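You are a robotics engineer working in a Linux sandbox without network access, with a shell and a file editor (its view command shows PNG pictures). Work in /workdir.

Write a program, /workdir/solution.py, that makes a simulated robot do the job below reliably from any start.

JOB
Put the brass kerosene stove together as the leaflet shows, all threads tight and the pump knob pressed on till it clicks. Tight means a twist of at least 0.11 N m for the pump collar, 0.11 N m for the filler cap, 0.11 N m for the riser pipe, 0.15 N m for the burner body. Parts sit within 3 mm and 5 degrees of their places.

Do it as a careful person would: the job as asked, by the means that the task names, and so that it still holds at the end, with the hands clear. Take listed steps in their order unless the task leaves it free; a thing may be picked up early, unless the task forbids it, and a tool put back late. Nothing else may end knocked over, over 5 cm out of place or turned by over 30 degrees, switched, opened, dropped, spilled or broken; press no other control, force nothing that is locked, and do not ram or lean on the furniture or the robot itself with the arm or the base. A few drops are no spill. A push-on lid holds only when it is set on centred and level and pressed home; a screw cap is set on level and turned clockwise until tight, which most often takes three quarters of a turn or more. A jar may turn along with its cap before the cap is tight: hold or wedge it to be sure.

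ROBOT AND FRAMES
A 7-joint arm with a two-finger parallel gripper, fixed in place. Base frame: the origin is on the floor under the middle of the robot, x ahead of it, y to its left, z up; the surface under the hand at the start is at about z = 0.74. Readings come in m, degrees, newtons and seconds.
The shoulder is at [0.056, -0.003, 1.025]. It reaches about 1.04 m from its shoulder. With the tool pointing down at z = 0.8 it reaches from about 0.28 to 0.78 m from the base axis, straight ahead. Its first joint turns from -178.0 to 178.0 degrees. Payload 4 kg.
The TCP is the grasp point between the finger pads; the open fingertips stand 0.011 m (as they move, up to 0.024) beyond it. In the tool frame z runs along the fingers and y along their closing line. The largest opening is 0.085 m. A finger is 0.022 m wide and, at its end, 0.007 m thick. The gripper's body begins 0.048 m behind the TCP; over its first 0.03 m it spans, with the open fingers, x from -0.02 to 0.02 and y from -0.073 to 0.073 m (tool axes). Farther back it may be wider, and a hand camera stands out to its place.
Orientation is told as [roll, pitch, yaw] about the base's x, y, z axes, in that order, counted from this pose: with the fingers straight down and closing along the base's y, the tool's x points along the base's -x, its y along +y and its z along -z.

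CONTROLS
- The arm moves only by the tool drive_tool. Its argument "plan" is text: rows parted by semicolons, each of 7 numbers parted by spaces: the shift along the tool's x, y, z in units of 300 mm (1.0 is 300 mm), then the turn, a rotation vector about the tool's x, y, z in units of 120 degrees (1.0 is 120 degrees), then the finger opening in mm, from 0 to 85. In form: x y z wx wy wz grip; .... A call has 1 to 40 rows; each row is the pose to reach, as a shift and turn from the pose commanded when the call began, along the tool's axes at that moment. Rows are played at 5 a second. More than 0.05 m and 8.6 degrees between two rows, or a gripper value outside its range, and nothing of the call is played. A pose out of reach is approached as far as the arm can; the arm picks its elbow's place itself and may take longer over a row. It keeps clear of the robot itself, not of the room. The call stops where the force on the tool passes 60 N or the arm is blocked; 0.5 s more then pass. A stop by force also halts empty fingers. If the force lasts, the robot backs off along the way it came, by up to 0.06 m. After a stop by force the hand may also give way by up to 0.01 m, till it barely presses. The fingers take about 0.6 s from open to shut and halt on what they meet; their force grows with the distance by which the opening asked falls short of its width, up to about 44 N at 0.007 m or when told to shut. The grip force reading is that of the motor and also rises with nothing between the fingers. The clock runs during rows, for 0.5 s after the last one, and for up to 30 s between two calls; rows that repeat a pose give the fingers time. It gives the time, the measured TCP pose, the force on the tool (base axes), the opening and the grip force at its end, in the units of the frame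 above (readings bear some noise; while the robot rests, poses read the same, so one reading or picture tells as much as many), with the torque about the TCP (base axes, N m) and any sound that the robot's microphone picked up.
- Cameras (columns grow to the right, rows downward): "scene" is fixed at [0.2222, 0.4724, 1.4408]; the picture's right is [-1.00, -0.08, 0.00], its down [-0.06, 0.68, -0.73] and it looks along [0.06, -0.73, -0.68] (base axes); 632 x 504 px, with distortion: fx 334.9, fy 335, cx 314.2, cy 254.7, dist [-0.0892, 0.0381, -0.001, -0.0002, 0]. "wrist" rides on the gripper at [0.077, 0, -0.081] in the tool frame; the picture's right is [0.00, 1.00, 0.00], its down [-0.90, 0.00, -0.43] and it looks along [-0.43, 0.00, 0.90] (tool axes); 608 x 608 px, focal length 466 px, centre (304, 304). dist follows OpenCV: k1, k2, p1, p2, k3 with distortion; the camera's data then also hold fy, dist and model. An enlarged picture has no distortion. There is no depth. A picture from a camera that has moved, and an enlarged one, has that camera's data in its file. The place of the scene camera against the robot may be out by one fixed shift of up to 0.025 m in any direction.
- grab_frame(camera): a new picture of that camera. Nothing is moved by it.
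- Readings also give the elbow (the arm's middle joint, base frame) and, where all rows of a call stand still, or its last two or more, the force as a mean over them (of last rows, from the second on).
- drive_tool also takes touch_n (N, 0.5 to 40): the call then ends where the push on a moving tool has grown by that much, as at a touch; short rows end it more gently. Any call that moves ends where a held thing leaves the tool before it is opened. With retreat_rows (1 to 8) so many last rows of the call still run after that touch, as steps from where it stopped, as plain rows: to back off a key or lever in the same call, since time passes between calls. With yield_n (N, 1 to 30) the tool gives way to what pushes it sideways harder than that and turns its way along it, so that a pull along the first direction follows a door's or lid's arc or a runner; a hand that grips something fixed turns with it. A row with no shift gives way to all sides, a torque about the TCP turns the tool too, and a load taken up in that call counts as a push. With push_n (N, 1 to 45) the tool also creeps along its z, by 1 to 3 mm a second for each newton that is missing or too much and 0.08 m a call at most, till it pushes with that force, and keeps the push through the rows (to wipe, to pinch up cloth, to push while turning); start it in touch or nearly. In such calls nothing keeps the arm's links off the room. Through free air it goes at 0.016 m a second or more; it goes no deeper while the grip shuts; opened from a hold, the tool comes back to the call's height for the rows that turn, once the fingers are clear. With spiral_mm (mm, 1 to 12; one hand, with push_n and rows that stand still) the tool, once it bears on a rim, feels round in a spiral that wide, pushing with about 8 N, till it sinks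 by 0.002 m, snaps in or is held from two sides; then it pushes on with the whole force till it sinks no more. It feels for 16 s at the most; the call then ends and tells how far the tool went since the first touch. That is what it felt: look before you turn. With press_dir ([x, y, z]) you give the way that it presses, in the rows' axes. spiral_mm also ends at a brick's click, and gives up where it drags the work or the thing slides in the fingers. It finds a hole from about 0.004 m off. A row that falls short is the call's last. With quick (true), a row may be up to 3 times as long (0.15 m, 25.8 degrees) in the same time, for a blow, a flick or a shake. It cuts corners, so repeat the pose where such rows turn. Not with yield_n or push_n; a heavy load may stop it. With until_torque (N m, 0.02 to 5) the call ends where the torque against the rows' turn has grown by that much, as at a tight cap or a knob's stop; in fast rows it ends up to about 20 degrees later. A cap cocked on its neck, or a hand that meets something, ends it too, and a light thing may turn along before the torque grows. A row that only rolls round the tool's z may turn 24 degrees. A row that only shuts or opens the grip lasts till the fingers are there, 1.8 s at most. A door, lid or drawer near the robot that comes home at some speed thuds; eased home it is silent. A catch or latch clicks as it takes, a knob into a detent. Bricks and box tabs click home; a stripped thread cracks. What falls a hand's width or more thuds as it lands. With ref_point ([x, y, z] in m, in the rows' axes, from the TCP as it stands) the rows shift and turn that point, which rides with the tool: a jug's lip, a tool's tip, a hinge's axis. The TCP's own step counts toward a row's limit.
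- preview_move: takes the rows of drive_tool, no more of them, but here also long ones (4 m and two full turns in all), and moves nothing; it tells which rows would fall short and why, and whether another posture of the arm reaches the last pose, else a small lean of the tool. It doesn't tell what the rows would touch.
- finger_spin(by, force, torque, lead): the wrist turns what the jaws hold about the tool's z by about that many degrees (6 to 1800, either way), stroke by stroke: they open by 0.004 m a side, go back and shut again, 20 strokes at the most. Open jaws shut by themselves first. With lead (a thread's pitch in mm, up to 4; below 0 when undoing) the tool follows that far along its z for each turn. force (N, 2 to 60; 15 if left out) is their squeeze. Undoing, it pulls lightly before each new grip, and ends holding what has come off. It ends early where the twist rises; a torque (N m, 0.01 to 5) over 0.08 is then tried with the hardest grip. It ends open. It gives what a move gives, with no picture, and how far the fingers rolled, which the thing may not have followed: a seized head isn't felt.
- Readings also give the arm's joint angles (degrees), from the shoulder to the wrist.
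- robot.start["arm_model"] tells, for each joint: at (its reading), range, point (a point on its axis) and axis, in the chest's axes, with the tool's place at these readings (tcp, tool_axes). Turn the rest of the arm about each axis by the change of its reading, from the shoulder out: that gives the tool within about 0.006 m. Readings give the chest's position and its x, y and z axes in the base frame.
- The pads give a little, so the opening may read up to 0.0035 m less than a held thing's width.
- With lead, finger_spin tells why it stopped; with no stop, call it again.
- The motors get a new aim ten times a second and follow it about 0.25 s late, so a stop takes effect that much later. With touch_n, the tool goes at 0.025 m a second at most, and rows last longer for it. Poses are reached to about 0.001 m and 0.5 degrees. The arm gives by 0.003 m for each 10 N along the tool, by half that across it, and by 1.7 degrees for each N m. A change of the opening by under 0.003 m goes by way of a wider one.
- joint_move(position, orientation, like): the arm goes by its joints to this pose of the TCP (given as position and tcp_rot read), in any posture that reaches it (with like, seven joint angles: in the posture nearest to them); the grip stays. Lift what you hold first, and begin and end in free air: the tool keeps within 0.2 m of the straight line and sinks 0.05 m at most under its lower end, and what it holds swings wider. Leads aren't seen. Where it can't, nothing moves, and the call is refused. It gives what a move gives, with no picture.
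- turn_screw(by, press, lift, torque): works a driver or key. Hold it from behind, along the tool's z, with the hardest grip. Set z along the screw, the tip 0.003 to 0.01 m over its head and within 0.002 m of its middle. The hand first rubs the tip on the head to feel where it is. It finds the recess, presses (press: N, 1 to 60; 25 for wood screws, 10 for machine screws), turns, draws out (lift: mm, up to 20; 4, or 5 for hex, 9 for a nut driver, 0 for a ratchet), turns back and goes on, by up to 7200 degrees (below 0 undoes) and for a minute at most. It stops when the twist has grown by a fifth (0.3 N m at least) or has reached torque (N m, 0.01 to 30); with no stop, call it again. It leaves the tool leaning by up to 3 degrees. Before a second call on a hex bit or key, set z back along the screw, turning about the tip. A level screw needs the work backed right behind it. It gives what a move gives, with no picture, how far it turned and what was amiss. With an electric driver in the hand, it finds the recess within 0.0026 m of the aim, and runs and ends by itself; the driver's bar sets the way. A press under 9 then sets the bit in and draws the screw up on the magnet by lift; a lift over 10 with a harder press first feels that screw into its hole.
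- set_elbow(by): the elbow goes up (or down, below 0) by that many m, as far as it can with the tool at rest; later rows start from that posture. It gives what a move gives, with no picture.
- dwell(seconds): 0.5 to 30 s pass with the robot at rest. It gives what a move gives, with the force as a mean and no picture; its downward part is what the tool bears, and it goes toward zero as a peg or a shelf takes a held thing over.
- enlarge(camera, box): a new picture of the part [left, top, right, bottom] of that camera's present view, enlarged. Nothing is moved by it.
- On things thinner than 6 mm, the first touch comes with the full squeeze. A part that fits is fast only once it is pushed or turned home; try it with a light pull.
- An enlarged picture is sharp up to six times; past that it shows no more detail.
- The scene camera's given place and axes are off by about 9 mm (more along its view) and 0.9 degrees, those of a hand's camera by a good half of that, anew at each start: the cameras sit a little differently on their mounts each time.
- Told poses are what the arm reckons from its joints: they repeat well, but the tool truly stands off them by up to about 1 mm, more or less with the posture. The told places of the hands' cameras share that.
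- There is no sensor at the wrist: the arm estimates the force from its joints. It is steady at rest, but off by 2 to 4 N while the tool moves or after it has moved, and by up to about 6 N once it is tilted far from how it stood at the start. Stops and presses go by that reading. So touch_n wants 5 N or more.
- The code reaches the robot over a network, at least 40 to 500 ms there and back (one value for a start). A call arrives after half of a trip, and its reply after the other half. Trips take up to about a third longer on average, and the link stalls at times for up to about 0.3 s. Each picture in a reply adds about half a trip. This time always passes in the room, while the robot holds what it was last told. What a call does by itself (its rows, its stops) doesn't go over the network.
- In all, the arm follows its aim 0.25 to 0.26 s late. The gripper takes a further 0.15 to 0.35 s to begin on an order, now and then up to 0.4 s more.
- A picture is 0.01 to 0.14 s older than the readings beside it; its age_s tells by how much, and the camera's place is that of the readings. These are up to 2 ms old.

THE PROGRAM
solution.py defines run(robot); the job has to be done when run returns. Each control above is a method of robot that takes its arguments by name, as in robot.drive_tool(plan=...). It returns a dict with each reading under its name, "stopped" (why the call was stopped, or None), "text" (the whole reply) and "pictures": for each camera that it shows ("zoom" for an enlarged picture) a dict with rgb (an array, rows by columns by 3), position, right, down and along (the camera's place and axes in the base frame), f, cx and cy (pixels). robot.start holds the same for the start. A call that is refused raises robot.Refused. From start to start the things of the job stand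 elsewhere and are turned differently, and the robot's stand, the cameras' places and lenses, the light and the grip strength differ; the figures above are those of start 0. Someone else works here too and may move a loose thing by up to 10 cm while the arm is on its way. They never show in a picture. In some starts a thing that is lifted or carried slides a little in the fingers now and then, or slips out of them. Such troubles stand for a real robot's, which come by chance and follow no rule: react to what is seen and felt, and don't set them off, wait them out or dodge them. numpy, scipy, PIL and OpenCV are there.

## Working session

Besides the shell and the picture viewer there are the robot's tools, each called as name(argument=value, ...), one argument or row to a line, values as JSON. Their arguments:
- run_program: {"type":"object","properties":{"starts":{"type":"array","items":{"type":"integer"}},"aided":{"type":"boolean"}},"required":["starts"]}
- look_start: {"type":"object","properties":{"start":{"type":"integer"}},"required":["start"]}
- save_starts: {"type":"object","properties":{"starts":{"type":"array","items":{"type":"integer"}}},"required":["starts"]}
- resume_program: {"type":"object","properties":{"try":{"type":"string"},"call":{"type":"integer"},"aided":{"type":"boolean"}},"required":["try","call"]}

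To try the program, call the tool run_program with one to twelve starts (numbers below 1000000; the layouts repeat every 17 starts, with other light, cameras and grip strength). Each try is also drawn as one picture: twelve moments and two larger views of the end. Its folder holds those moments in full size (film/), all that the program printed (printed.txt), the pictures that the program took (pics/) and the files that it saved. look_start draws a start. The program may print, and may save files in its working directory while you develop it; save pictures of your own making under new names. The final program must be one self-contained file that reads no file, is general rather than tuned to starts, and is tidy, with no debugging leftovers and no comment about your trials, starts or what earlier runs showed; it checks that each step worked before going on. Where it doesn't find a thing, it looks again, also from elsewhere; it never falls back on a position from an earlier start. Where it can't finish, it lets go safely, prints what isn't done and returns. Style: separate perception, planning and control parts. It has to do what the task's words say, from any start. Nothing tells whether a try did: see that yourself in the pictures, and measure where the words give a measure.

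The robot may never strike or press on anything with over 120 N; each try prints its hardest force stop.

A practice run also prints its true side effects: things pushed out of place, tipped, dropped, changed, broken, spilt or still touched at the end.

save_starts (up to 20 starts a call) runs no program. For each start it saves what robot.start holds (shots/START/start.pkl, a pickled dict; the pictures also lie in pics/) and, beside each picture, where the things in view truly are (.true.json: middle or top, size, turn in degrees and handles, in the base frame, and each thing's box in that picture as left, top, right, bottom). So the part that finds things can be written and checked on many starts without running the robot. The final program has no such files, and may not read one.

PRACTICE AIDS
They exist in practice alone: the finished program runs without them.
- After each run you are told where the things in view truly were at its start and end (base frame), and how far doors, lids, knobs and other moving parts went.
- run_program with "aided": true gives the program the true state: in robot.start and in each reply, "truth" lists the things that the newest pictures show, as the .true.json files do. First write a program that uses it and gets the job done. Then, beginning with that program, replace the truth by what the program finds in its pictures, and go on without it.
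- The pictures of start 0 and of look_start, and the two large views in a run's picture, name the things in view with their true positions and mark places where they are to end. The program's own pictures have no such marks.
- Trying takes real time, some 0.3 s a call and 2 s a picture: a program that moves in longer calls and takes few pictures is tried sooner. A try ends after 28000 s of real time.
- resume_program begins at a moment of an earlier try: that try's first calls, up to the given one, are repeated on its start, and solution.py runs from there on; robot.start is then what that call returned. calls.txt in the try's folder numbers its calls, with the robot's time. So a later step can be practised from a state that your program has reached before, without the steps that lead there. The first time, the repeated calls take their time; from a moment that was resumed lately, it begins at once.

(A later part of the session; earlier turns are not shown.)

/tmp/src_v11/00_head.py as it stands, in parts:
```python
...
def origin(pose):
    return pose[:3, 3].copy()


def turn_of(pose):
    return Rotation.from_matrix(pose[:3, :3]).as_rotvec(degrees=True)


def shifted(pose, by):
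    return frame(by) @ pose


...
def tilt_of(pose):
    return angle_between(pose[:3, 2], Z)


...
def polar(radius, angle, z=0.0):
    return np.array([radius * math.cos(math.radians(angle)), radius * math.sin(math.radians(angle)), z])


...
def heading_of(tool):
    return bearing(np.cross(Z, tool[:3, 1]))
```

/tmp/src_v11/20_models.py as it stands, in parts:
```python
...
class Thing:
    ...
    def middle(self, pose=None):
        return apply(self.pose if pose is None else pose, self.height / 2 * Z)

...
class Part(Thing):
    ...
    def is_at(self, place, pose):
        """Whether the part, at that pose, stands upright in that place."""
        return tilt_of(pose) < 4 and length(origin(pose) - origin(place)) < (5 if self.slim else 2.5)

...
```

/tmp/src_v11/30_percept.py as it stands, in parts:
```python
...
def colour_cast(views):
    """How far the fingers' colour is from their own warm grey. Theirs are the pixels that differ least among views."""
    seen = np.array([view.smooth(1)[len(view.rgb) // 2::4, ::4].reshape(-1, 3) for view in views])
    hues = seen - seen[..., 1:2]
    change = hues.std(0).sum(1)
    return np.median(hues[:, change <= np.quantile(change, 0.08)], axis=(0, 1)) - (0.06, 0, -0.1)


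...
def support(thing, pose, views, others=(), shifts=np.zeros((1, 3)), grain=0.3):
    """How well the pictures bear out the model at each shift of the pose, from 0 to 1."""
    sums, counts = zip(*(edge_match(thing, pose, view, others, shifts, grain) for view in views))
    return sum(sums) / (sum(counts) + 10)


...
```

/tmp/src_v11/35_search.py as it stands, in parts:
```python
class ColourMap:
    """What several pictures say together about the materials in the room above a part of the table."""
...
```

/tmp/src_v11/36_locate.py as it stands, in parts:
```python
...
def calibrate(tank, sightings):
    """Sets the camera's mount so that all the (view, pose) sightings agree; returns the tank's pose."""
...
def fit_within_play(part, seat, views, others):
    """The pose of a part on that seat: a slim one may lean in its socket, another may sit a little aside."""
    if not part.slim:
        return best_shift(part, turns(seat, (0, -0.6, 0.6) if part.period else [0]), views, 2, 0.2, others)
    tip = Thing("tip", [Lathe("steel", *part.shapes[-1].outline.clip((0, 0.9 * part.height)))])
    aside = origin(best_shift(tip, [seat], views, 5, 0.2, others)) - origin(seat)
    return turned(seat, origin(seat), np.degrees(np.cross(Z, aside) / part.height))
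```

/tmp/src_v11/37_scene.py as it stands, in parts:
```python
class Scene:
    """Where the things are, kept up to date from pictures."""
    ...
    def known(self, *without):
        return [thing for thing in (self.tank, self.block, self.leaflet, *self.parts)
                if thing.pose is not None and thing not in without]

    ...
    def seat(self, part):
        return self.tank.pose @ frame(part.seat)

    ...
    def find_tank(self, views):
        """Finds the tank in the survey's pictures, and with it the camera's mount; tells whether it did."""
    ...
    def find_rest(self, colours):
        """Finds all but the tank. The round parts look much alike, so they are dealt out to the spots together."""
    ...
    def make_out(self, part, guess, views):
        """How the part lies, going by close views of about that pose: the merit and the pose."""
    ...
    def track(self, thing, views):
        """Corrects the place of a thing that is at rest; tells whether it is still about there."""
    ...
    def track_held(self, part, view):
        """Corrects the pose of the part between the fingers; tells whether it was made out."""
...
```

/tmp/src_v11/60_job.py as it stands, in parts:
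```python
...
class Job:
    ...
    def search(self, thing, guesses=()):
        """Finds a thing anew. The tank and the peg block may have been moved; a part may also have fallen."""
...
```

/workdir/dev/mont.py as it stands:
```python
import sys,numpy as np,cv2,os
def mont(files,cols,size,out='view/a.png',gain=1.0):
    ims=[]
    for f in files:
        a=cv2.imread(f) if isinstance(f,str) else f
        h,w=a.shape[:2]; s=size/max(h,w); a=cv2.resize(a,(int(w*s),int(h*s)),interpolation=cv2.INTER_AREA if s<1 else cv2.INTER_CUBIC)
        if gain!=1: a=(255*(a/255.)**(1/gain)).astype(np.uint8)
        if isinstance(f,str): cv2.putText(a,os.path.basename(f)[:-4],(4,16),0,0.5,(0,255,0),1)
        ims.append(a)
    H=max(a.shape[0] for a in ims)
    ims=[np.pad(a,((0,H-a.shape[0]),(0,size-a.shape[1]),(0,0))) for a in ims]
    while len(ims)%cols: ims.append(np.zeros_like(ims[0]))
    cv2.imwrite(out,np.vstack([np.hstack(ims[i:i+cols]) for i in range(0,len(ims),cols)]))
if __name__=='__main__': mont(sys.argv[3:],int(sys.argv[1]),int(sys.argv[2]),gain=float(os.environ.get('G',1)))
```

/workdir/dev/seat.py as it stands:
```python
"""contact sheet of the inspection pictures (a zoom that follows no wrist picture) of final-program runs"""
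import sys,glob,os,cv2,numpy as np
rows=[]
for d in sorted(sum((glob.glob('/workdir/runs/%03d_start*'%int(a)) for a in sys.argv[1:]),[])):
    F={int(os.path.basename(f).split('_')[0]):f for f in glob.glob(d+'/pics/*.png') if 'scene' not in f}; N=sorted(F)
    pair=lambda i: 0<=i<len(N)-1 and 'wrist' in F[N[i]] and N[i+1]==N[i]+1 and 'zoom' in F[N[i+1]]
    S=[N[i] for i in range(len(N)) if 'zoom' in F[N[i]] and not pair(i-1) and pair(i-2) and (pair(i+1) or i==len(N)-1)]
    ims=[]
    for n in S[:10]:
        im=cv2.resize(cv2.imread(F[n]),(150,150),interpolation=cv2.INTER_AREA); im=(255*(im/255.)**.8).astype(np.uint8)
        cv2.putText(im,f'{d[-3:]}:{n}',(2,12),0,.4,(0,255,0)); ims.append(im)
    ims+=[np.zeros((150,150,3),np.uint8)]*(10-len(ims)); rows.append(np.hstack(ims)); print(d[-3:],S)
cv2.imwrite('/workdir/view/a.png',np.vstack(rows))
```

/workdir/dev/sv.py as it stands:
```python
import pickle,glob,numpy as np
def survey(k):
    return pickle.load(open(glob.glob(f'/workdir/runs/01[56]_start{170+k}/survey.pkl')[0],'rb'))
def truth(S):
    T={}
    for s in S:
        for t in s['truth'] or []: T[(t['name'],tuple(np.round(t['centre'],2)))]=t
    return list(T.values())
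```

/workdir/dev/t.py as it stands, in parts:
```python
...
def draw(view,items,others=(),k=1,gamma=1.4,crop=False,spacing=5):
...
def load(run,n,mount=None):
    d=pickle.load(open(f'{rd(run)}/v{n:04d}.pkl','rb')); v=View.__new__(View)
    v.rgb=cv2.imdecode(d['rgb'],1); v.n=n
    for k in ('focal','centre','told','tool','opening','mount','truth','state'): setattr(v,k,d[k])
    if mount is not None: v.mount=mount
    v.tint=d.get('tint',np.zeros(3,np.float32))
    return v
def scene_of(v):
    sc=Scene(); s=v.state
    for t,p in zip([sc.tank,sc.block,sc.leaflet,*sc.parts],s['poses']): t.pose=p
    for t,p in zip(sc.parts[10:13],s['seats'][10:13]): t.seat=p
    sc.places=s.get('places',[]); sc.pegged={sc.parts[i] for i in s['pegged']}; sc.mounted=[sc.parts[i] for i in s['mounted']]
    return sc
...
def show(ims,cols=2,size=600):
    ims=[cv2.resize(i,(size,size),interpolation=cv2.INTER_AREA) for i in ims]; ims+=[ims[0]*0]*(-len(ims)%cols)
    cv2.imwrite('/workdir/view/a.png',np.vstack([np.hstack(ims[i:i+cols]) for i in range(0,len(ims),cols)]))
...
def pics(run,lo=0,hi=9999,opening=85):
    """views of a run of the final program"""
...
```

```bash
cd /workdir && export OMP_NUM_THREADS=1 && cat > dev/sheet.py <<'E'
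import glob,os,cv2,sys,numpy as np
run,lo,hi=sys.argv[1],int(sys.argv[2]),int(sys.argv[3]); S=int(sys.argv[4]) if len(sys.argv)>4 else 260; C=1560//S
F=sorted((int(os.path.basename(f).split('_')[0]),f) for f in glob.glob(f'runs/{run}/pics/*.png') if 'scene' not in f)
F=[x for x in F if lo<=x[0]<=hi]
ims=[]
for n,f in F:
    im=cv2.resize(cv2.imread(f),(S,S),interpolation=cv2.INTER_AREA); cv2.putText(im,os.path.basename(f)[:-4],(2,14),0,.45,(0,255,0)); ims.append(im)
while len(ims)%C: ims.append(np.zeros_like(ims[0]))
cv2.imwrite('view/a.png',np.vstack([np.hstack(ims[i:i+C]) for i in range(0,len(ims),C)])); print(len(F))
E
timeout 100 python3 dev/sheet.py 063_start631 195 330 220; ls runs/063_start631/pics | wc -l
```

```text
35
936
```

View /workdir/view/a.png

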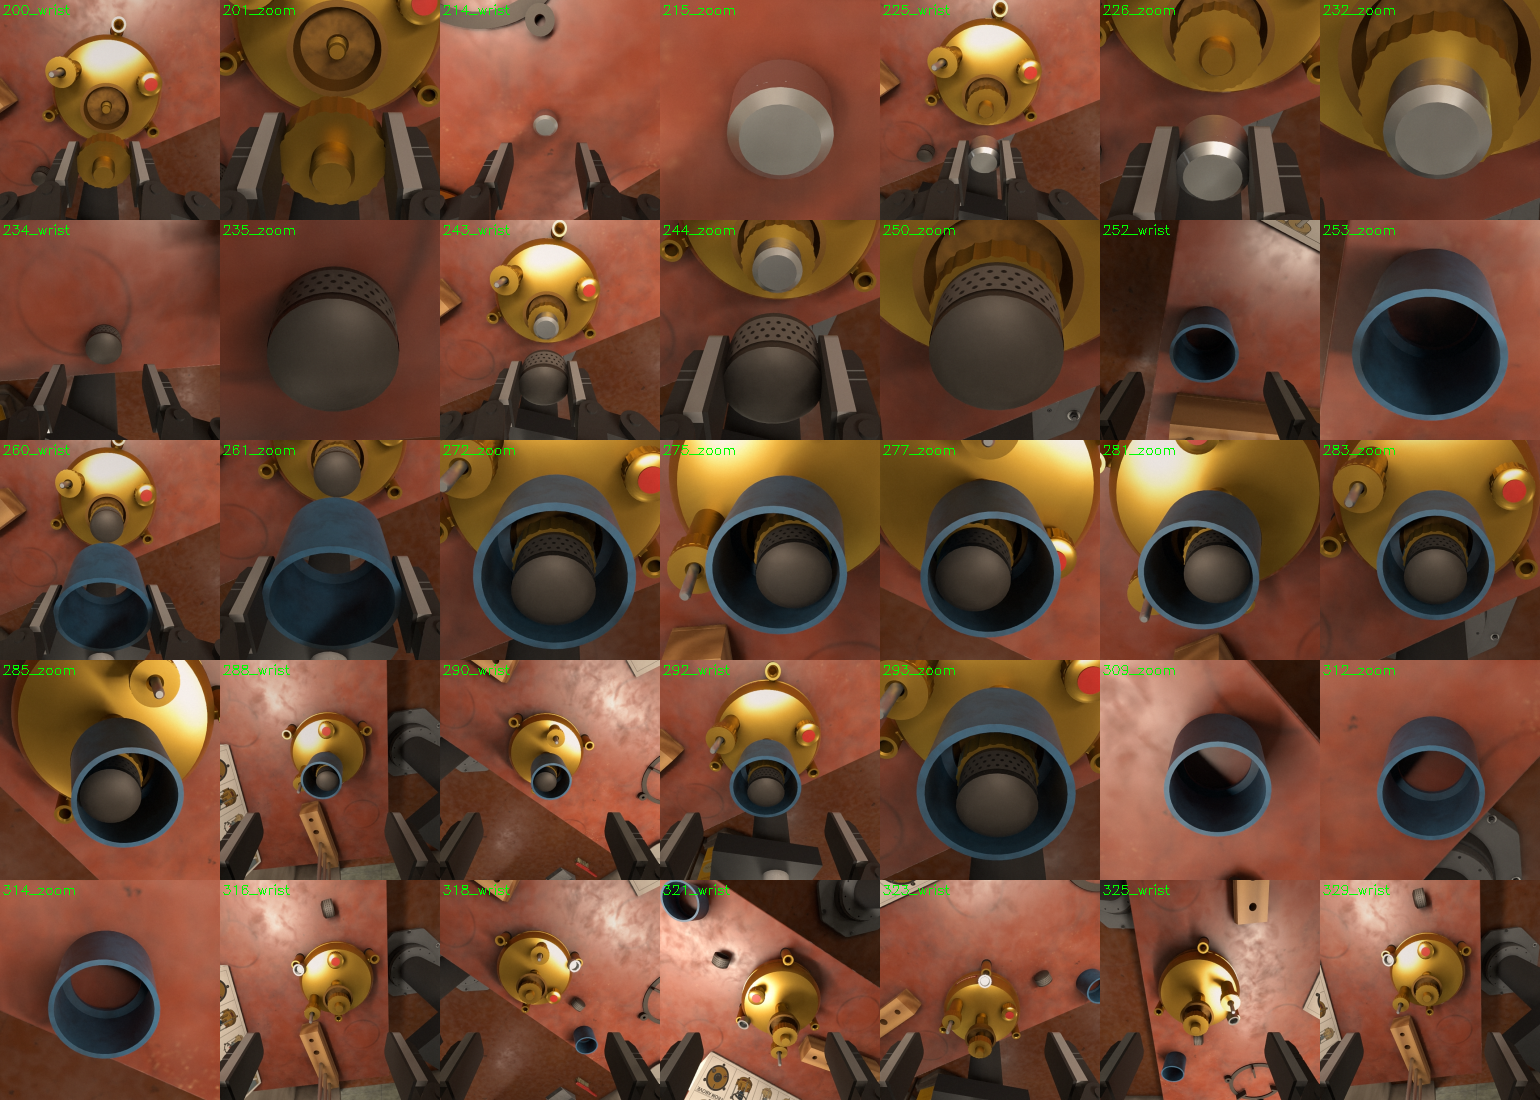

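```bash
cd /workdir && export OMP_NUM_THREADS=1 && sed -n 215,285p runs/063_start631/calls.txt | awk '{printf "%s:%s:%s ", $1,$2,$4}'; echo; cat src/50_control.py; grep -n "shield\|burner =" -A2 src/20_models.py | head -30
```

```text
215:748.3:drive_tool 216:748.5:enlarge 217:752.3:drive_tool 218:752.5:grab_frame 219:752.9:enlarge 220:754.4:drive_tool 221:756.8:drive_tool 222:758.6:drive_tool 223:760.5:drive_tool 224:765.8:drive_tool 225:766.7:drive_tool 226:766.8:grab_frame 227:767.1:enlarge 228:769.2:drive_tool 229:771.4:drive_tool 230:777.7:drive_tool 231:778.7:drive_tool 232:781.6:drive_tool 233:792.0:drive_tool 234:793.8:drive_tool 235:795.2:drive_tool 236:796.5:drive_tool 237:796.6:enlarge 238:799.4:drive_tool 239:800.6:drive_tool 240:800.8:enlarge 241:804.8:drive_tool 242:804.9:enlarge 243:806.3:drive_tool 244:807.6:drive_tool 245:812.0:drive_tool 246:812.2:enlarge 247:815.1:drive_tool 248:815.3:enlarge 249:818.2:drive_tool 250:818.4:enlarge 251:836.8:drive_tool 252:836.9:grab_frame 253:841.5:drive_tool 254:841.6:grab_frame 255:845.0:drive_tool 256:845.2:grab_frame 257:845.4:enlarge 258:846.8:drive_tool 259:849.2:drive_tool 260:851.0:drive_tool 261:852.8:drive_tool 262:853.9:drive_tool 263:857.3:drive_tool 264:859.6:joint_move 265:862.0:joint_move 266:866.5:drive_tool 267:868.4:drive_tool 268:873.3:drive_tool 269:874.6:drive_tool 270:876.0:drive_tool 271:878.9:drive_tool 272:880.1:drive_tool 273:880.3:enlarge 274:883.2:drive_tool 275:883.4:enlarge 276:886.5:drive_tool 277:886.6:enlarge 278:900.6:drive_tool 279:900.8:grab_frame 280:905.4:drive_tool 281:905.5:grab_frame 282:910.6:drive_tool 283:912.2:drive_tool 284:912.4:grab_frame 285:916.4:drive_tool 
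# ---------------------------------------------------------------------------- control

class Trouble(Exception):
    """A step didn't go as planned."""


def paced(poses, step):
    """Poses along the path that lie at most `step` mm and 8 degrees apart."""
    ways = [inverse(a) @ b for a, b in itertools.pairwise(poses)]
    marks = np.cumsum([0] + [max(length(origin(way)) / step, length(turn_of(way)) / 8, 1e-6) for way in ways])
    places = np.interp(np.linspace(0, marks[-1], math.ceil(marks[-1]) + 1)[1:-1], marks, range(len(poses)))
    return [blend(poses[int(at)], poses[int(at) + 1], at % 1) for at in places] + [poses[-1]]


class Arm:
    """The robot's controls and readings, in mm and in the base frame."""
    LEVEL = np.diag([-1.0, 1.0, -1.0])

    def __init__(self, robot):
        self.robot, self.opening, self.clicked, self.fell_short = robot, 85, False, False
        self.mount, self.tint = np.eye(4), np.zeros(3, np.float32)
        self.note(robot.start)
        self.first_view = View(robot.start["pictures"]["wrist"], self.mount, self.tint, self.pose, self.width)

    def note(self, reply):
        self.pose = frame(1000 * np.array(reply["position"]))
        self.pose[:3, :3] = Rotation.from_euler("xyz", reply["tcp_rot"], degrees=True).as_matrix() @ self.LEVEL
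        self.joints, self.width = np.array(reply["joint angles"], float), 1000 * reply["grip_width"]

    def call(self, control, **arguments):
        try:
            reply = getattr(self.robot, control)(**arguments)
        except self.robot.Refused as refusal:
            raise Trouble(f"the robot refused {control}: {refusal}") from refusal
        if "position" in reply:
            self.note(reply)
        self.clicked |= bool(re.search("^heard.*(snap|click)", reply["text"], re.MULTILINE))
        return reply

    def look(self, at=None):
        """A picture of the wrist camera, enlarged round the points `at` if they are given."""
        if at is None:
            picture = self.call("grab_frame", camera="wrist")["pictures"]["wrist"]
        else:
            pixels = self.first_view.project(apply(self.first_view.tool @ inverse(self.pose), at))
            side = len(self.first_view.rgb)
            half = int(np.clip(np.ptp(pixels, axis=0).max() / 2 + 30, 70, side / 2))
            middle = ((pixels.min(0) + pixels.max(0)) / 2).clip(half, side - half).astype(int)
            box = np.concatenate([middle - half, middle + half]).tolist()
            picture = self.call("enlarge", camera="wrist", box=box)["pictures"]["zoom"]
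        return View(picture, self.mount, self.tint, self.pose, self.width)

    def drive(self, poses, **options):
        """Plays the poses as rows, until they end or a call is stopped; returns the last reply."""
        while True:
            ways = itertools.takewhile(lambda way: length(turn_of(way)) < 165, inverse(self.pose) @ poses[:40])
            rows = [(*origin(way) / 300, *turn_of(way) / 120, self.opening) for way in ways]
            reply = self.call("drive_tool", plan=";".join(" ".join(f"{x:.6f}" for x in row) for row in rows), **options)
            poses = poses[len(rows):]
            if "left the tool" in (reply["stopped"] or ""):
                raise Trouble("it slipped from the fingers")
            if reply["stopped"] or not poses:
                return reply
            poses[:1] = paced([self.pose, poses[0]], 25)

    def follow(self, *poses, step=40):
        goal = poses[-1]
        reply = self.drive(paced([self.pose, *poses], step) + [goal])
        if not reply["stopped"] and 3 < length(origin(self.pose) - origin(goal)) < 20:
            reply = self.drive(paced([self.pose, goal], step) + [goal])
        if reply["stopped"]:
            raise Trouble(f"the hand didn't get there: {reply['stopped']}")
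        self.check_arrival(goal, 6)

    def check_arrival(self, goal, allowed):
        if length(origin(self.pose) - origin(goal)) > allowed:
            self.fell_short = True
            raise Trouble("the hand didn't get there: out of reach")

    def rise(self, by):
        self.drive(paced([self.pose, shifted(self.pose, by * Z)], 15))

    def settle(self, pose, point=(0, 0, 0)):
        """Takes out what that point of the tool's frame stands aside from its place at the pose."""
        for allowed in np.arange(0.5, 1.05, 0.1):
            miss = (apply(pose, point) - apply(self.pose, point)) * (1, 1, 0)
            if length(miss) > allowed:
                self.follow(shifted(self.pose, 0.5 * miss))

    def feel(self, *poses, step=1.5, force=7):
        """Goes slowly along the poses until something is touched; tells whether it was."""
        touched = bool(self.drive(paced([self.pose, *poses], step), touch_n=force)["stopped"])
        if not touched:
            self.check_arrival(poses[-1], 15)
        return touched

    def spiral(self):
        """Feels round for the hole while pressing lightly down."""
        self.drive([self.pose] * 5, push_n=10, spiral_mm=3, press_dir=(-self.pose[2, :3]).tolist())

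    def spin(self, by, torque):
        """Screws until the twist rises or the turn is made: how far the fingers rolled, and whether it rose."""
        rolled = 0
        for _ in range(4):
            reply = self.call("finger_spin", by=math.copysign(min(abs(by) - rolled, 1800), by), force=20,
                              torque=torque, lead=math.copysign(PITCH, by))
            rolled += abs(reply.get("fingers rolled", 0))
            if reply["stopped"] or rolled > abs(by) - 10:
                break
        return rolled, "torque asked" in (reply["stopped"] or "")

    def grip(self, opening):
        self.opening = min(opening, 85)
        self.drive([self.pose])

    def swing(self, pose):
        """Goes by the joints, high in free air, to the pose with the elbow up."""
        start, end = self.joints, posture(pose)
        for joints in np.linspace(start, end, math.ceil(np.abs(end - start)[:6].max() / 45) + 1)[1:]:
            tool = tool_at(joints)
            angles = Rotation.from_matrix(tool[:3, :3] @ self.LEVEL).as_euler("xyz", degrees=True)
            reply = self.call("joint_move", position=(origin(tool) / 1000).tolist(), orientation=angles.tolist(),
                              like=joints.tolist())
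            if reply["stopped"]:
                raise Trouble(f"the arm was stopped: {reply['stopped']}")

    def raise_elbow(self):
        if abs(self.joints[2]) > 35:
            self.call("set_elbow", by=0.2)

    def unwind(self):
        """If a joint has come to its end or the upper arm has turned right round, this is undone high in free air."""
        if self.fell_short or abs(self.joints[2]) > 90:
            self.fell_short = False
            self.rise(SURVEY_HEIGHT - self.pose[2, 3])
            with contextlib.suppress(Trouble):
                self.swing(overhead(outward(origin(self.pose))))


129:    burner = Lathe("brass", (0, 13), (5.3, 13), (5.3, 1.2), (6.5, 0), (9, 0), (9, 15.5), (16.5, 22), (18.7, 22),
130-                   (18.7, 34), (7.5, 34), (7.5, 40), (6.1, 43), (0, 43))
131-    thimble = Lathe("steel", (0, 12), (8, 12), (8, 1.5), (9.5, 0), (11.85, 0), (11.85, 13.5), (9, 16), (0, 16))
--
134:    shield = Lathe("blue", (27.5, 0), (30.2, 0), (30.5, 2), (30.5, 50), (27.5, 50), (27.5, 7), (22.5, 7), (22.5, 4),
135-                   (27.5, 4), (27.5, 0))
136-    knob = Lathe("dark", (0, 10), (3.2, 10), (3.2, 1.5), (4.7, 0), (8.5, 0), (8.5, 11), (13, 15), (13, 23),
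--
154:        Part("wind shield", [shield], seat=130 * Z, entry=50.5, grip=40 * Z, width=61, depth=12),
155-        Part("pump knob", [knob], seat=PUMP_SITE + 147 * Z, entry=10, grip=19 * Z, width=26, depth=9,
156-             on_rod=True, clicks=True),
```

```bash
cd /workdir && export OMP_NUM_THREADS=1 && cat src/36_locate.py; cat > dev/w12.py <<'E'
exec(open('/workdir/dev/t.py').read())
V=pics('63_631',0,330); k=next(i for i,v in enumerate(V) if v.focal>600)-1
sc=Scene(); S=V[1:k-6]; V[0].tint[:]=colour_cast([V[0],*S]); print(sc.find_tank(S),sc.calibrate(sc.tank.pose,V[k-6:k])); sc.find_rest(ColourMap(S,sc.tank.middle(),560))
for p in sc.parts[:8]: p.pose=sc.seat(p); sc.mounted.append(p); sc.pegged.discard(p)
ix=sc.parts.index
pickle.dump(dict(tint=V[0].tint,places=sc.places,poses=[t.pose for t in (sc.tank,sc.block,sc.leaflet,*sc.parts)],pegged=[ix(p) for p in sc.pegged],mounted=[ix(p) for p in sc.mounted],mount=V[0].mount,seats=[p.seat for p in sc.parts],opening=85),open('/tmp/s631.pkl','wb'))
E
timeout 300 python3 dev/w12.py
```

```text
def sight_tank(tank, guess, view, angles):
    """The tank's pose as one view has it, while the camera's mount is still unknown: support and pose."""
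    body = Thing("body", tank.shapes[:1])
    pose = best_shift(body, [shifted(guess, z * Z) for z in range(-25, 26, 5)], [view], 40, 2)
    pose = best_shift(tank, turns(pose, angles), [view], 4, 2)
    for reach in (4, 2):
        pose = refine(tank, pose, [view], (5, 5, 8, 0.5, 0.5, 3), reach=reach)
    return support(tank, pose, [view])[0], pose


def calibrate(tank, sightings):
    """Sets the camera's mount so that all the (view, pose) sightings agree; returns the tank's pose."""
    views, marks = [view for view, _ in sightings], tank.skin(30)
    seen = np.array([view.project(apply(pose, marks)) for view, pose in sightings])
    first, play = sightings[0][1], (4, 4, 8, 0.5, 0.5, 0.5)

    def settle(x):
        views[0].mount[:] = frame(x[:3], x[3:6])
        return frame((first[0, 3] + x[6], first[1, 3] + x[7], TABLE), (bearing(first[:3, 0]) + x[8]) * Z)

    def misses(x):
        world = apply(settle(x), marks)
        pixels = np.array([view.project(world) for view in views])
        return np.concatenate([x[:6] / play, (pixels - seen).ravel() * 1.5 / math.sqrt(len(marks))])

    pose = settle(least_squares(misses, np.zeros(9)).x)
    for reach in (2, 1, 1):
        pose = refine(tank, pose, views, (5, 5, 0, 0, 0, 2), reach=reach, mount_play=play)
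    return pose


def doubt(pose, expected):
    """How much more support it takes to believe that a held part has tipped from the expected pose to that one."""
    return 0.04 * math.sqrt(min(angle_between(pose[:3, 2], expected[:3, 2]), 9))


def fit_in_hand(part, view, slides, tilts):
    """The pose of a held part that may have slid down, and tipped about the closing line, by so much."""
    def best(poses, reach):
        return best_shift(part, poses, [view], reach, 0.4, (), plane, [doubt(pose, part.pose) for pose in poses])

    def pinched(pose):
        points = apply(pose, part.waist())
        return points[length(points - apply(view.tool, (fingertip(part.width) - 8) * Z)).argmin()]

    level = frame(turn=heading_of(view.tool) * Z)
    plane, sways = level[:3, :2].T, part.large
    tipped = [turned(part.pose, pinched(part.pose), tilt * plane[1]) for tilt in tilts]
    from_above = tilt_of(view.tool) > 150
    pose = best([shifted(pose, -slide * Z) for pose in tipped for slide in slides], (6 if from_above else 0.8, 3))
    if sways:
        angles = itertools.product((-0.6, 0, 0.6), np.arange(-4, 4.1, 0.5))
        pose = best([turned(pose, pinched(pose), by @ plane) for by in angles], 0.4)
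    play = (1, 1, 1, sways, sways or len(tilts) > 1, bool(part.period))
    return refine(part, pose, [view], play, reach=0.6, pivot=shifted(level, pinched(pose)))


def fit_within_play(part, seat, views, others):
    """The pose of a part on that seat: a slim one may lean in its socket, another may sit a little aside."""
    if not part.slim:
        return best_shift(part, turns(seat, (0, -0.6, 0.6) if part.period else [0]), views, 2, 0.2, others)
    tip = Thing("tip", [Lathe("steel", *part.shapes[-1].outline.clip((0, 0.9 * part.height)))])
    aside = origin(best_shift(tip, [seat], views, 5, 0.2, others)) - origin(seat)
    return turned(seat, origin(seat), np.degrees(np.cross(Z, aside) / part.height))
True 6
```

```bash
cd /workdir && export OMP_NUM_THREADS=1 && cat > dev/w13.py <<'E'
exec(open('/workdir/dev/t.py').read())
V=pics('63_631',240,330); s=pickle.load(open('/tmp/s631.pkl','rb')); V[0].tint[:]=s['tint']; V[0].mount[:]=s['mount']; V[0].state=s; sc=scene_of(V[0]); D={v.n:v for v in V}
T=sc.tank; p=sc.parts[8]
def P(q): return origin(q),turn_of(q)
print('tank0',P(T.pose))
for n in (260,261): D[n].opening=61
p.pose=shifted(sc.seat(p),polar(-p.radius,heading_of(D[261].tool),p.entry+35))
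print('guess',P(p.pose)); print(sc.track_held(p,D[261]),P(p.pose),support(p,p.pose,[D[261]])); held=p.pose
print(sc.track(T,[D[260],D[261]]),P(T.pose)); ims=[draw(D[261],[(p,held),(T,T.pose)],sc.known())]
p.pose=sc.seat(p); O=sc.known(p)
for vs in ([D[272]],[D[275],D[277]]):
    poses=[fit_within_play(p,shifted(sc.seat(p),r*Z),vs,O) for r in range(0,17,4)]
    print([(round(float(support(p,q,vs,O)[0]),2),(origin(q)-origin(sc.seat(p))).round(1).tolist()) for q in poses])
sco,q=sc.make_out(p,p.pose,[D[281],D[283],D[285]]); print('makeout',sco,P(q),tilt_of(q)); p.pose=q
print(sc.track(T,[D[288],D[290]]),P(T.pose)); print(origin(q)-origin(sc.seat(p)),p.is_at(sc.seat(p),q))
ims+=[draw(D[n],[(p,q)],sc.known()) for n in (272,281,285)]
show(ims,2,600)
E
timeout 300 python3 dev/w13.py
```

```text
tank0 (array([553.14, 141.28, 740.  ]), array([0. , 0. , 8.8]))
guess (array([524.25, 131.5 , 955.5 ]), array([0. , 0. , 8.8]))
True (array([524.14, 132.3 , 954.2 ]), array([-0.13,  0.53,  8.8 ])) [0.68]
True (array([553.83, 141.39, 740.  ]), array([0.  , 0.  , 8.75]))
[(0.21, [1.2, -0.4, 0.0]), (0.11, [2.0, 0.6, 4.0]), (0.08, [1.6, -0.6, 8.0]), (0.08, [-1.6, -0.4, 12.0]), (0.07, [-0.2, -0.6, 16.0])]
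[(0.16, [2.0, -0.6, 0.0]), (0.15, [2.0, -0.4, 4.0]), (0.12, [1.8, 0.8, 8.0]), (0.09, [0.8, 0.8, 12.0]), (0.08, [1.0, 0.4, 16.0])]
makeout 0.6957969290565343 (array([557.57, 142.1 , 872.58]), array([  -9.97,   -2.34, -179.7 ])) 6.525020945069528
True (array([553.56, 141.05, 740.  ]), array([0.  , 0.  , 8.74]))
[4.   1.05 2.58] False
```

View /workdir/view/a.png

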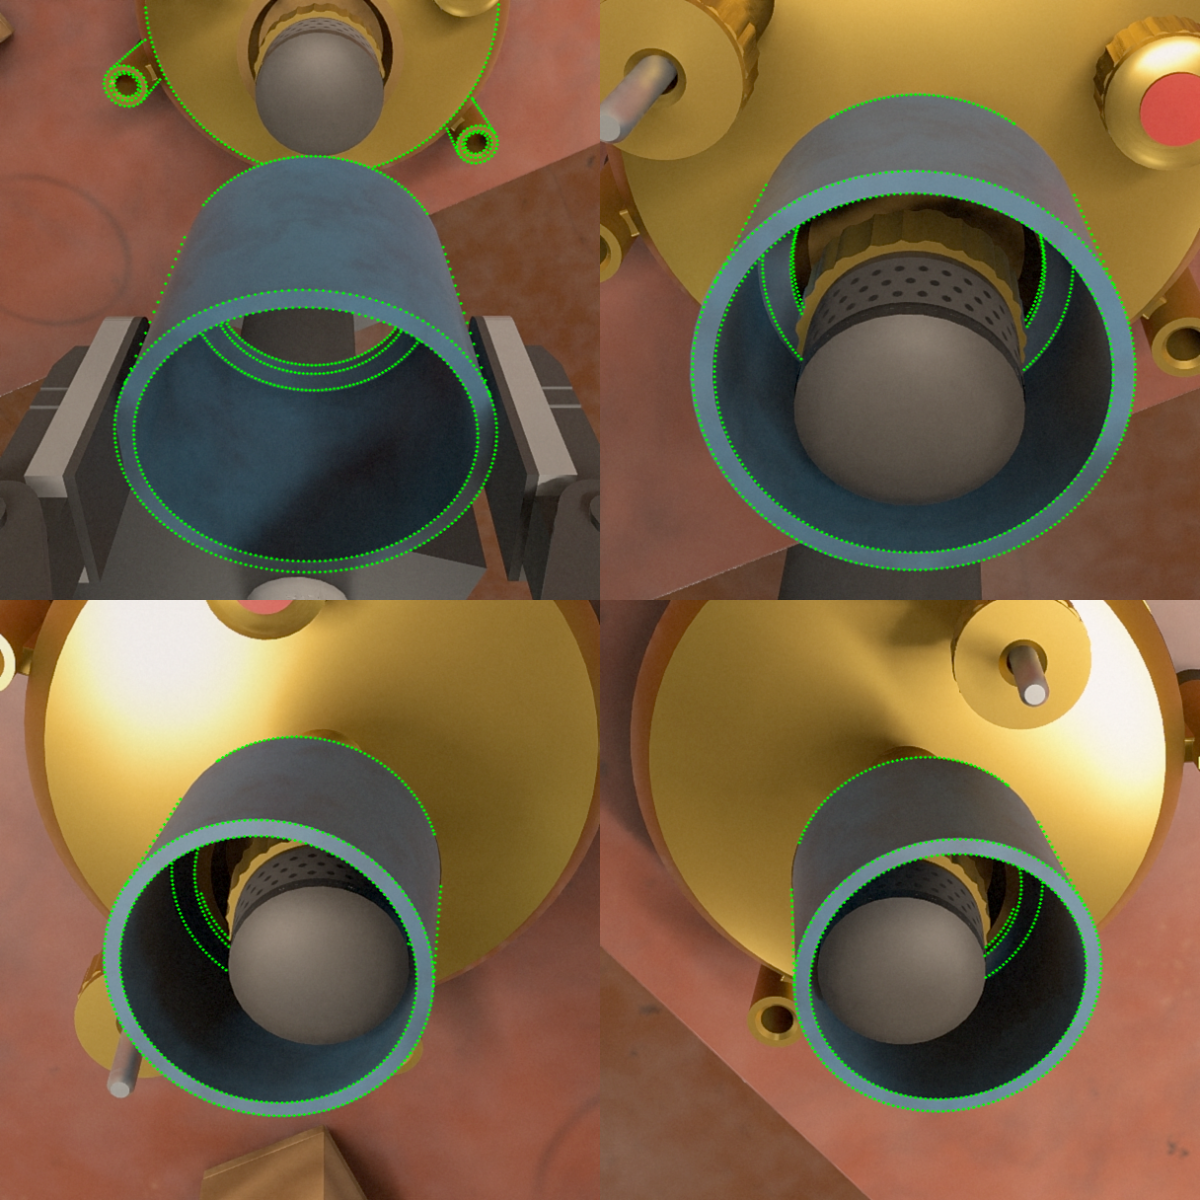

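```bash
cd /workdir && cat dev/hook.py | head -120; cat dev/mk.py; diff /tmp/src_v9/20_models.py src/20_models.py; grep -n "cup = " -A2 src/20_models.py; grep -c spiral runs/*/log.txt | grep -v ":0" | tr '\n' ' '
```

```text
# ======== development hook
import pickle,time,os,glob,traceback
np.set_printoptions(precision=1,suppress=True,linewidth=200)
class DEV: n=0; truth={}; views=[]; job=None; t0=time.time(); obs=[]
def log(*a):
    with open('log.txt','a') as f: print(DEV.n,*a,file=f)
_SKIP=('time','position','tcp_rot','ft_force','ft_torque','grip_width','gripper_force','joint angles','elbow','chest position','chest axes',"joints allow a turn about the tool's z of",'mean force')
_call=Arm.call
def call(self,control,**k):
    try: r=_call(self,control,**k)
    except Trouble as t: log('   !',str(t)[:150]); raise
    DEV.n+=1
    if r.get('truth'):
        for n in {t['name'] for t in r['truth']}:
            new=[t for t in r['truth'] if t['name']==n]; o=DEV.truth.get(n); DEV.truth[n]=new
            if o and n not in('idli plate','stove leg') and new[0]['foot_top_z'][0]<.75 and length(np.subtract(o[0]['centre'],new[0]['centre']))>.004: log('TRUE MOVE',n,o[0]['centre'],new[0]['centre'],'yaw',o[0]['yaw'],new[0]['yaw'],'tilt',new[0]['tilt'])
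    if control not in('grab_frame','enlarge'):
        ex=[l.replace('the force on the tool changed by as much as was asked','touch').split('; the commanded')[0] for l in r['text'].split('\n') if l.split(':')[0] not in _SKIP]
        log('   .',control[:5],{a:b for a,b in k.items() if a in('touch_n','push_n','spiral_mm','by')} or '',r.get('time'),origin(self.pose),np.array(r['tcp_rot']),'F',np.array(r['ft_force']),'w',round(self.width,1),'j',self.joints[[2,6]].round(),ex or '')
    return r
Arm.call=call
_look=Arm.look
def look(self,*a,**k):
    v=_look(self,*a,**k); v.n=DEV.n
    pickle.dump(dict(rgb=cv2.imencode('.png',v.rgb)[1],focal=v.focal,centre=v.centre,told=v.told,tool=v.tool,opening=v.opening,mount=v.mount.copy(),tint=v.tint.copy(),truth=dict(DEV.truth),state=state(DEV.job)),open(f'v{DEV.n:04d}.pkl','wb'))
    return v
Arm.look=look
def things(sc): return [sc.tank,sc.block,sc.leaflet,*sc.parts]
def state(job):
    sc=job.scene; ix=sc.parts.index
    return dict(tint=job.arm.tint.copy(),places=sc.places,poses=[t.pose for t in things(sc)],pegged=[ix(p) for p in sc.pegged],mounted=[ix(p) for p in sc.mounted],mount=job.arm.mount.copy(),seats=[p.seat for p in sc.parts],opening=job.arm.opening)
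def restore(sc,s):
    for t,p in zip(things(sc),s['poses']): t.pose=p
    for t,p in zip(sc.parts[10:13],s['seats'][10:13]): t.seat=p
    sc.places=s.get('places',[]); sc.pegged={sc.parts[i] for i in s['pegged']}; sc.mounted=[sc.parts[i] for i in s['mounted']]
def err(t):
    T=DEV.truth.get({'tank':'stove tank'}.get(t.name,t.name))
    if not T or t.pose is None: return ''
    k=t.skin(); c=apply(t.pose,(k.min(0)+k.max(0))/2*((1,1,1) if t.period else (0,0,1)))
    b=min(T,key=lambda b:length(np.array(b['centre'])*1000-c))
    return f"err {c-np.array(b['centre'])*1000} tilt {angle_between(t.pose[:3,2],Z):.1f}/{b['tilt']}"
def spy(cls,name):
    f=getattr(cls,name)
    def g(self,*a,**k):
        t=a[0] if a and isinstance(a[0],Thing) else None; p0=None if t is None else t.pose; c=time.process_time()
        if cls is Job: log('>',name,t.name if t else '')
        try: r=f(self,*a,**k)
        except Trouble as e:
            if not hasattr(e,'told'): log('TROUBLE in',name,e); e.told=1
            raise
        if name=='make_out':
            t.pose=r[1]; log(' < make_out',t.name,f'{r[0]:.2f}',t.middle().round(),err(t),[v.n for v in a[2]]); t.pose=p0; pickle.dump((a[1],r[1],[v.n for v in a[2]],self.parts.index(t)),open(f'm{DEV.n:04d}.pkl','wb'))
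        elif t is not None and t.pose is not None and cls is Scene:
            x=''
            V=[a[1]] if isinstance(a[1],View) else a[1]
            if isinstance(V,list) and V: x=f'sup {support(t,t.pose,V,self.known(t))[0]:.2f} v{[v.n for v in V]}'
            log(' <',name,t.name,r if np.size(r)<4 else '',origin(t.pose),'d',origin(t.pose)-origin(p0) if p0 is not None else '',x,err(t),f'{time.process_time()-c:.1f}s')
        return r
    setattr(cls,name,g)
for _n in [n for n in vars(Scene) if n.startswith(('track','find','make_out'))]: spy(Scene,_n)
for _n in [n for n,f in vars(Job).items() if callable(f) and n[0]!='_' and n not in('travel','tool_for','install','gap')]: spy(Job,_n)
_init=Job.__init__
def init(self,robot): _init(self,robot); DEV.job=self
Job.__init__=init
_install=Job.install
def install(self,part,**a):
    if a: log('NOTE reinstall',part.name); return _install(self,part,**a)
    if part in self.scene.mounted and DEV.n==0 or (ONLY and part.name not in ONLY): return
    pickle.dump(state(self),open(f's{DEV.n:04d}.pkl','wb')); log('=====',part.name,round(time.time()-DEV.t0))
    return _install(self,part)
Job.install=install
_ready=Job.get_ready
def ready(self):
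    if not STATE: _ready(self); log('mount',origin(self.arm.mount),turn_of(self.arm.mount)); return
    s=pickle.loads(bytes.fromhex(STATE)); restore(self.scene,s); self.arm.mount[:]=s['mount']; self.arm.opening=s['opening']; self.arm.tint[:]=s.get('tint',0)
Job.get_ready=ready
_ainit=Arm.__init__
def ainit(self,robot):
    if 'wrist' not in (robot.start.get('pictures') or {}): robot.start['pictures']=robot.grab_frame(camera='wrist')['pictures']
    _ainit(self,robot)
Arm.__init__=ainit
_run=run
def run(robot):
    try: _run(robot)
    except Exception as e: DEV.job.arm.look(); robot.grab_frame(camera='scene'); print(repr(e)[:150],[(f.name,f.lineno) for f in traceback.extract_tb(e.__traceback__) if f.name!='g'][-3:])
"""mk.py [final] [state=runs/x/s0001.pkl] [only=a,b]"""
import sys,glob
A=dict(a.split('=') if '=' in a else (a,1) for a in sys.argv[1:])
s=''.join(open(f).read().rstrip('\n')+'\n\n\n' for f in sorted(glob.glob('/workdir/src/*.py'))).rstrip('\n')+'\n'
if 'final' not in A:
    s+=f"\nSTATE={open(A['state'],'rb').read().hex() if 'state' in A else ''!r}\nONLY={A['only'].split(',') if 'only' in A else []}\n"+open('/workdir/dev/hook.py').read()
    if 'extra' in A: s+=open(A['extra']).read()
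compile(s,'s','exec'); open('/workdir/solution.py','w').write(s)
134,135c134,135
<     shield = Lathe("blue", (27.5, 0), (30.5, 0), (30.5, 50), (27.5, 50), (27.5, 8), (23.3, 8), (23.3, 5),
<                    (27.5, 5), (27.5, 0))
---
>     shield = Lathe("blue", (27.5, 0), (30.2, 0), (30.5, 2), (30.5, 50), (27.5, 50), (27.5, 7), (22.5, 7), (22.5, 4),
>                    (27.5, 4), (27.5, 0))
154c154
<         Part("wind shield", [shield], seat=129.5 * Z, entry=51, grip=40 * Z, width=61, depth=12),
---
>         Part("wind shield", [shield], seat=130 * Z, entry=50.5, grip=40 * Z, width=61, depth=12),
128:    cup = Lathe("brass", (5.4, 1), (6.4, 0), (24, 0), (27, 15), (23.5, 15), (20.5, 3), (6.2, 3), (5.4, 2), (5.4, 1))
129-    burner = Lathe("brass", (0, 13), (5.3, 13), (5.3, 1.2), (6.5, 0), (9, 0), (9, 15.5), (16.5, 22), (18.7, 22),
130-                   (18.7, 34), (7.5, 34), (7.5, 40), (6.1, 43), (0, 43))
runs/017_start6/log.txt:3 runs/019_start0/log.txt:3 runs/020_start6/log.txt:3 runs/021_start6/log.txt:3 runs/022_start6/log.txt:1 runs/024_start1/log.txt:1 runs/024_start4/log.txt:1 runs/025_start13/log.txt:5 runs/025_start4/log.txt:17 runs/025_start5/log.txt:1 runs/025_start9/log.txt:5 runs/027_start18/log.txt:2 runs/028_start21/log.txt:1 runs/028_start23/log.txt:1 runs/028_start26/log.txt:1 runs/028_start28/log.txt:4 runs/029_start46/log.txt:2 runs/029_start48/log.txt:2 runs/029_start49/log.txt:1 runs/031_start53/log.txt:1 runs/032_start75/log.txt:3 runs/032_start80/log.txt:1 runs/034_start201/log.txt:2 runs/034_start203/log.txt:1 runs/034_start205/log.txt:1 runs/035_start208/log.txt:1 runs/035_start212/log.txt:1 runs/036_start215/log.txt:3 runs/036_start217/log.txt:1 runs/036_start218/log.txt:1 runs/036_start224/log.txt:1 runs/036_start230/log.txt:1 runs/038_start215/log.txt:42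 runs/049_start301/log.txt:1 runs/049_start307/log.txt:1 runs/050_start477/log.txt:1 runs/050_start510/log.txt:1 runs/052_start448/log.txt:1 runs/056_start319/log.txt:1 runs/057_start412/log.txt:1 runs/059_start623/log.txt:1 
```

```bash
cd /workdir && cat > dev/w14.py <<'E'
import glob,re,sys
tot={}
for f in sorted(glob.glob('runs/*/log.txt')):
    if int(f[5:8])<31: continue
    L=open(f).read().split('\n'); i=0
    while i<len(L):
        m=re.search(r'> lower (.*)',L[i])
        if m:
            j=i+1
            while j<len(L) and '   .' in L[j]: j+=1
            seg=L[i+1:j]; n=sum('spiral' in l for l in seg); t=tot.setdefault(m[1],[0,0]); t[0]+=1; t[1]+=n>0
            if n and not f.startswith('runs/038'):
                k=next(q for q,l in enumerate(seg) if 'spiral' in l)
                pos=lambda l: re.search(r'\[([^\]]*)\]',l)[1].split()
                a=[list(map(float,pos(l))) for l in seg[k-1:]]
                nxt=[l for l in L[j:j+14] if 'TROUBLE' in l or 'track_seated' in l]
                print(f[5:-8],m[1],[[round(x-y,1) for x,y in zip(b,a[0])] for b in a[1:]],a[0][2],seg[k].split("j [")[1][12:150],'|',nxt[0][:60] if nxt else '')
            i=j
        else: i+=1
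print(tot)
E
timeout 100 python3 dev/w14.py
```

```text
031_start53 burner body [[-1.0, -0.6, -4.9], [-1.0, -0.6, -4.9]] 915.6 he tool went since the first touch: [-0.0006, -0.0003, -0.0001]', 'stopped in row 5: it sank and bears again, or is held from two sides'] | 
032_start75 wind shield [[-3.1, -0.7, -3.6], [-2.8, -0.9, -3.8]] 918.9  tool went since the first touch: [-0.0028, -0.0007, -0.0034]', 'stopped in row 5: it sank and bears again, or is held from two sides'] | 572  < track_seated wind shield True [ 477.5 -203.6  869.5] 
032_start75 stove leg [[0.1, -2.3, -4.0], [-0.3, -1.3, -6.5], [1.5, -2.5, -10.8], [0.8, -3.5, -11.3], [1.1, -2.1, 24.0]] 887.0 'the tool went since the first touch: [-0.0001, -0.0018, -0.0039]'] | 
032_start80 wind shield [[1.3, 1.3, -4.0], [1.1, 1.3, -4.0]] 920.2  tool went since the first touch: [0.0008, 0.0006, 0.0001]'] | 490  < track_seated wind shield True [ 484.9 -275.9  869.5] 
034_start201 burner body [[-1.4, -0.5, -7.2], [-1.4, -0.6, -7.2]] 915.9 he tool went since the first touch: [-0.001, -0.0003, -0.0061]', 'stopped in row 5: it sank and bears again, or is held from two sides'] | 
034_start201 wind shield [[-0.5, 1.7, -3.8], [-0.5, 1.7, -3.8]] 919.6 'the tool went since the first touch: [-0.0008, 0.0018, -0.0035]', 'stopped in row 5: it sank and bears again, or is held from two sides'] | 220  < track_seated wind shield True [489.3 215.5 869.5] d [
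034_start203 wind shield [[-2.0, 0.7, -3.3], [-1.8, 0.6, -3.4]] 920.5 he tool went since the first touch: [-0.0023, 0.0008, -0.0032]', 'stopped in row 5: it sank and bears again, or is held from two sides'] | 212  < track_seated wind shield True [507.5 206.2 869.5] d [
034_start205 wind shield [[-1.2, 1.2, -3.5], [-1.3, 1.0, -3.6]] 920.6 he tool went since the first touch: [-0.0014, 0.0013, -0.0033]', 'stopped in row 5: it sank and bears again, or is held from two sides'] | 312  < track_seated wind shield True [512.6 193.8 869.5] d [
035_start208 wind shield [[-1.0, -0.8, -3.9], [-1.1, -0.7, -4.0]] 920.5 he tool went since the first touch: [-0.0011, -0.0013, -0.0041]', 'stopped in row 5: it sank and bears again, or is held from two sides'] | 218  < track_seated wind shield True [551.5 225.5 869.5] d [
035_start212 wind shield [[-0.4, 0.0, -3.8], [-0.1, -0.3, -4.1]] 920.2 he tool went since the first touch: [-0.0006, 0.0006, 0.0002]', 'stopped in row 5: it sank and bears again, or is held from two sides'] | 259  < track_seated wind shield True [ 349.4 -252.6  869.5] 
036_start215 stove leg [[-2.6, -1.2, -0.8], [-3.4, -0.8, -1.5], [-6.0, -1.6, -39.1], [-5.9, -1.6, -39.1], [-7.3, -1.1, -38.7], [-7.0, -1.6, -38.8]] 967.1 he tool went since the first touch: [-0.0028, -0.0011, -0.0007]'] | 587  < track_seated stove leg True [367.9 -78.7 762. ] d [ 6
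036_start215 pan ring [[-0.6, 3.2, -13.6], [0.1, 2.3, -13.6]] 969.9 'the tool went since the first touch: [-0.0003, 0.0036, -0.0132]', 'stopped in row 5: it sank and bears again, or is held from two sides'] | 658  < track_seated pan ring True [ 445.  -132.4  927. ] d [
036_start217 wind shield [[-0.5, -0.3, -4.3], [-0.4, -0.4, -4.3]] 919.4 he tool went since the first touch: [-0.0004, -0.0003, -0.0005]'] | 309  < track_seated wind shield True [562.1 418.1 869.5] d [
036_start218 riser pipe [[1.7, 3.3, -5.5], [1.6, 3.4, -5.6]] 863.6 he tool went since the first touch: [0.0021, 0.0038, -0.0016]'] | 
036_start224 burner body [[-1.1, 1.2, -7.3], [-1.1, 1.2, -7.3]] 917.1 'the tool went since the first touch: [-0.0005, 0.0007, -0.0064]', 'stopped in row 5: it sank and bears again, or is held from two sides'] | 
036_start230 wind shield [[-0.1, -0.5, -4.4], [-0.1, -0.6, -4.4]] 923.0 he tool went since the first touch: [-0.0002, -0.0005, -0.004]', 'stopped in row 5: it sank and bears again, or is held from two sides'] | 311  < track_seated wind shield True [ 318.6 -189.8  869.5] 
049_start301 wind shield [[0.8, 1.6, -3.8], [1.1, 1.4, -3.8]] 920.0 'the tool went since the first touch: [0.001, 0.0018, -0.0034]', 'stopped in row 5: it sank and bears again, or is held from two sides'] | 222  < track_seated wind shield True [ 484.2 -273.8  869.5] 
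049_start307 wind shield [[-2.1, -1.2, -3.0], [-1.3, -0.9, -3.2]] 919.7 he tool went since the first touch: [-0.0022, -0.0014, 0.0]', 'stopped in row 5: it sank and bears again, or is held from two sides'] | 249  < track_seated wind shield True [511.8 192.6 869.5] d [
050_start477 wind shield [[-0.6, 1.8, -3.7], [-0.8, 1.7, -3.7]] 920.1 he tool went since the first touch: [-0.0008, 0.002, -0.0033]', 'stopped in row 5: it sank and bears again, or is held from two sides'] | 268  < track_seated wind shield True [514.3 194.5 869.5] d [
050_start510 burner body [[-0.9, 0.8, -6.2], [-0.9, 0.8, -6.2]] 914.8 he tool went since the first touch: [-0.0003, 0.0001, 0.0]', 'stopped in row 5: it sank and bears again, or is held from two sides'] | 
052_start448 wind shield [[-3.1, -2.5, -2.8], [-2.2, -1.9, -3.7]] 919.7 he tool went since the first touch: [-0.0025, -0.0023, 0.0004]', 'stopped in row 5: it sank and bears again, or is held from two sides'] | 232  < track_seated wind shield True [330.8 344.  869.5] d [
056_start319 pump rod [[0.1, -1.3, -3.7], [-0.2, -0.9, -3.7]] 906.0 'the tool went since the first touch: [0.0, -0.0011, -0.0035]'] | 73  < track_seated pump rod False [506.1 404.5 813.6] d [0. 
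057_start412 stove leg [[-3.6, -0.2, -38.8], [-3.4, 0.6, -38.9]] 914.1 'the tool went since the first touch: [-0.0034, -0.0009, -0.0014]'] | 510  < track_seated stove leg True [585.8 139.1 762. ] d [ 1
059_start623 wind shield [[-0.6, 0.8, -4.1], [-0.6, 0.6, -4.2]] 919.5 'the tool went since the first touch: [-0.0008, 0.0009, -0.004]', 'stopped in row 5: it sank and bears again, or is held from two sides'] | 64  < track_seated wind shield True [ 448.8 -132.8  870. ] d
{'filler cap': [43, 0], 'riser pipe': [43, 1], 'pump rod': [52, 1], 'pump collar': [45, 0], 'spirit cup': [41, 0], 'burner body': [60, 25], 'burner thimble': [38, 0], 'flame cap': [39, 0], 'wind shield': [43, 14], 'pump knob': [42, 0], 'stove leg': [139, 3], 'pan ring': [41, 1]}
```

```bash
cd /workdir && export OMP_NUM_THREADS=1 && ls runs/063_start631/pics/*.png | sed 's/.*\///' | sort -n | tail -1; timeout 100 python3 dev/seat.py 63; timeout 100 python3 dev/sheet.py 063_start631 1095 1225 195
```

```text
1341_zoom.png
610 [131, 177, 242, 260, 281, 322, 340, 359, 379]
631 [146, 190, 232, 250, 1225, 1245, 1283, 1302, 1324, 1341]
42
```

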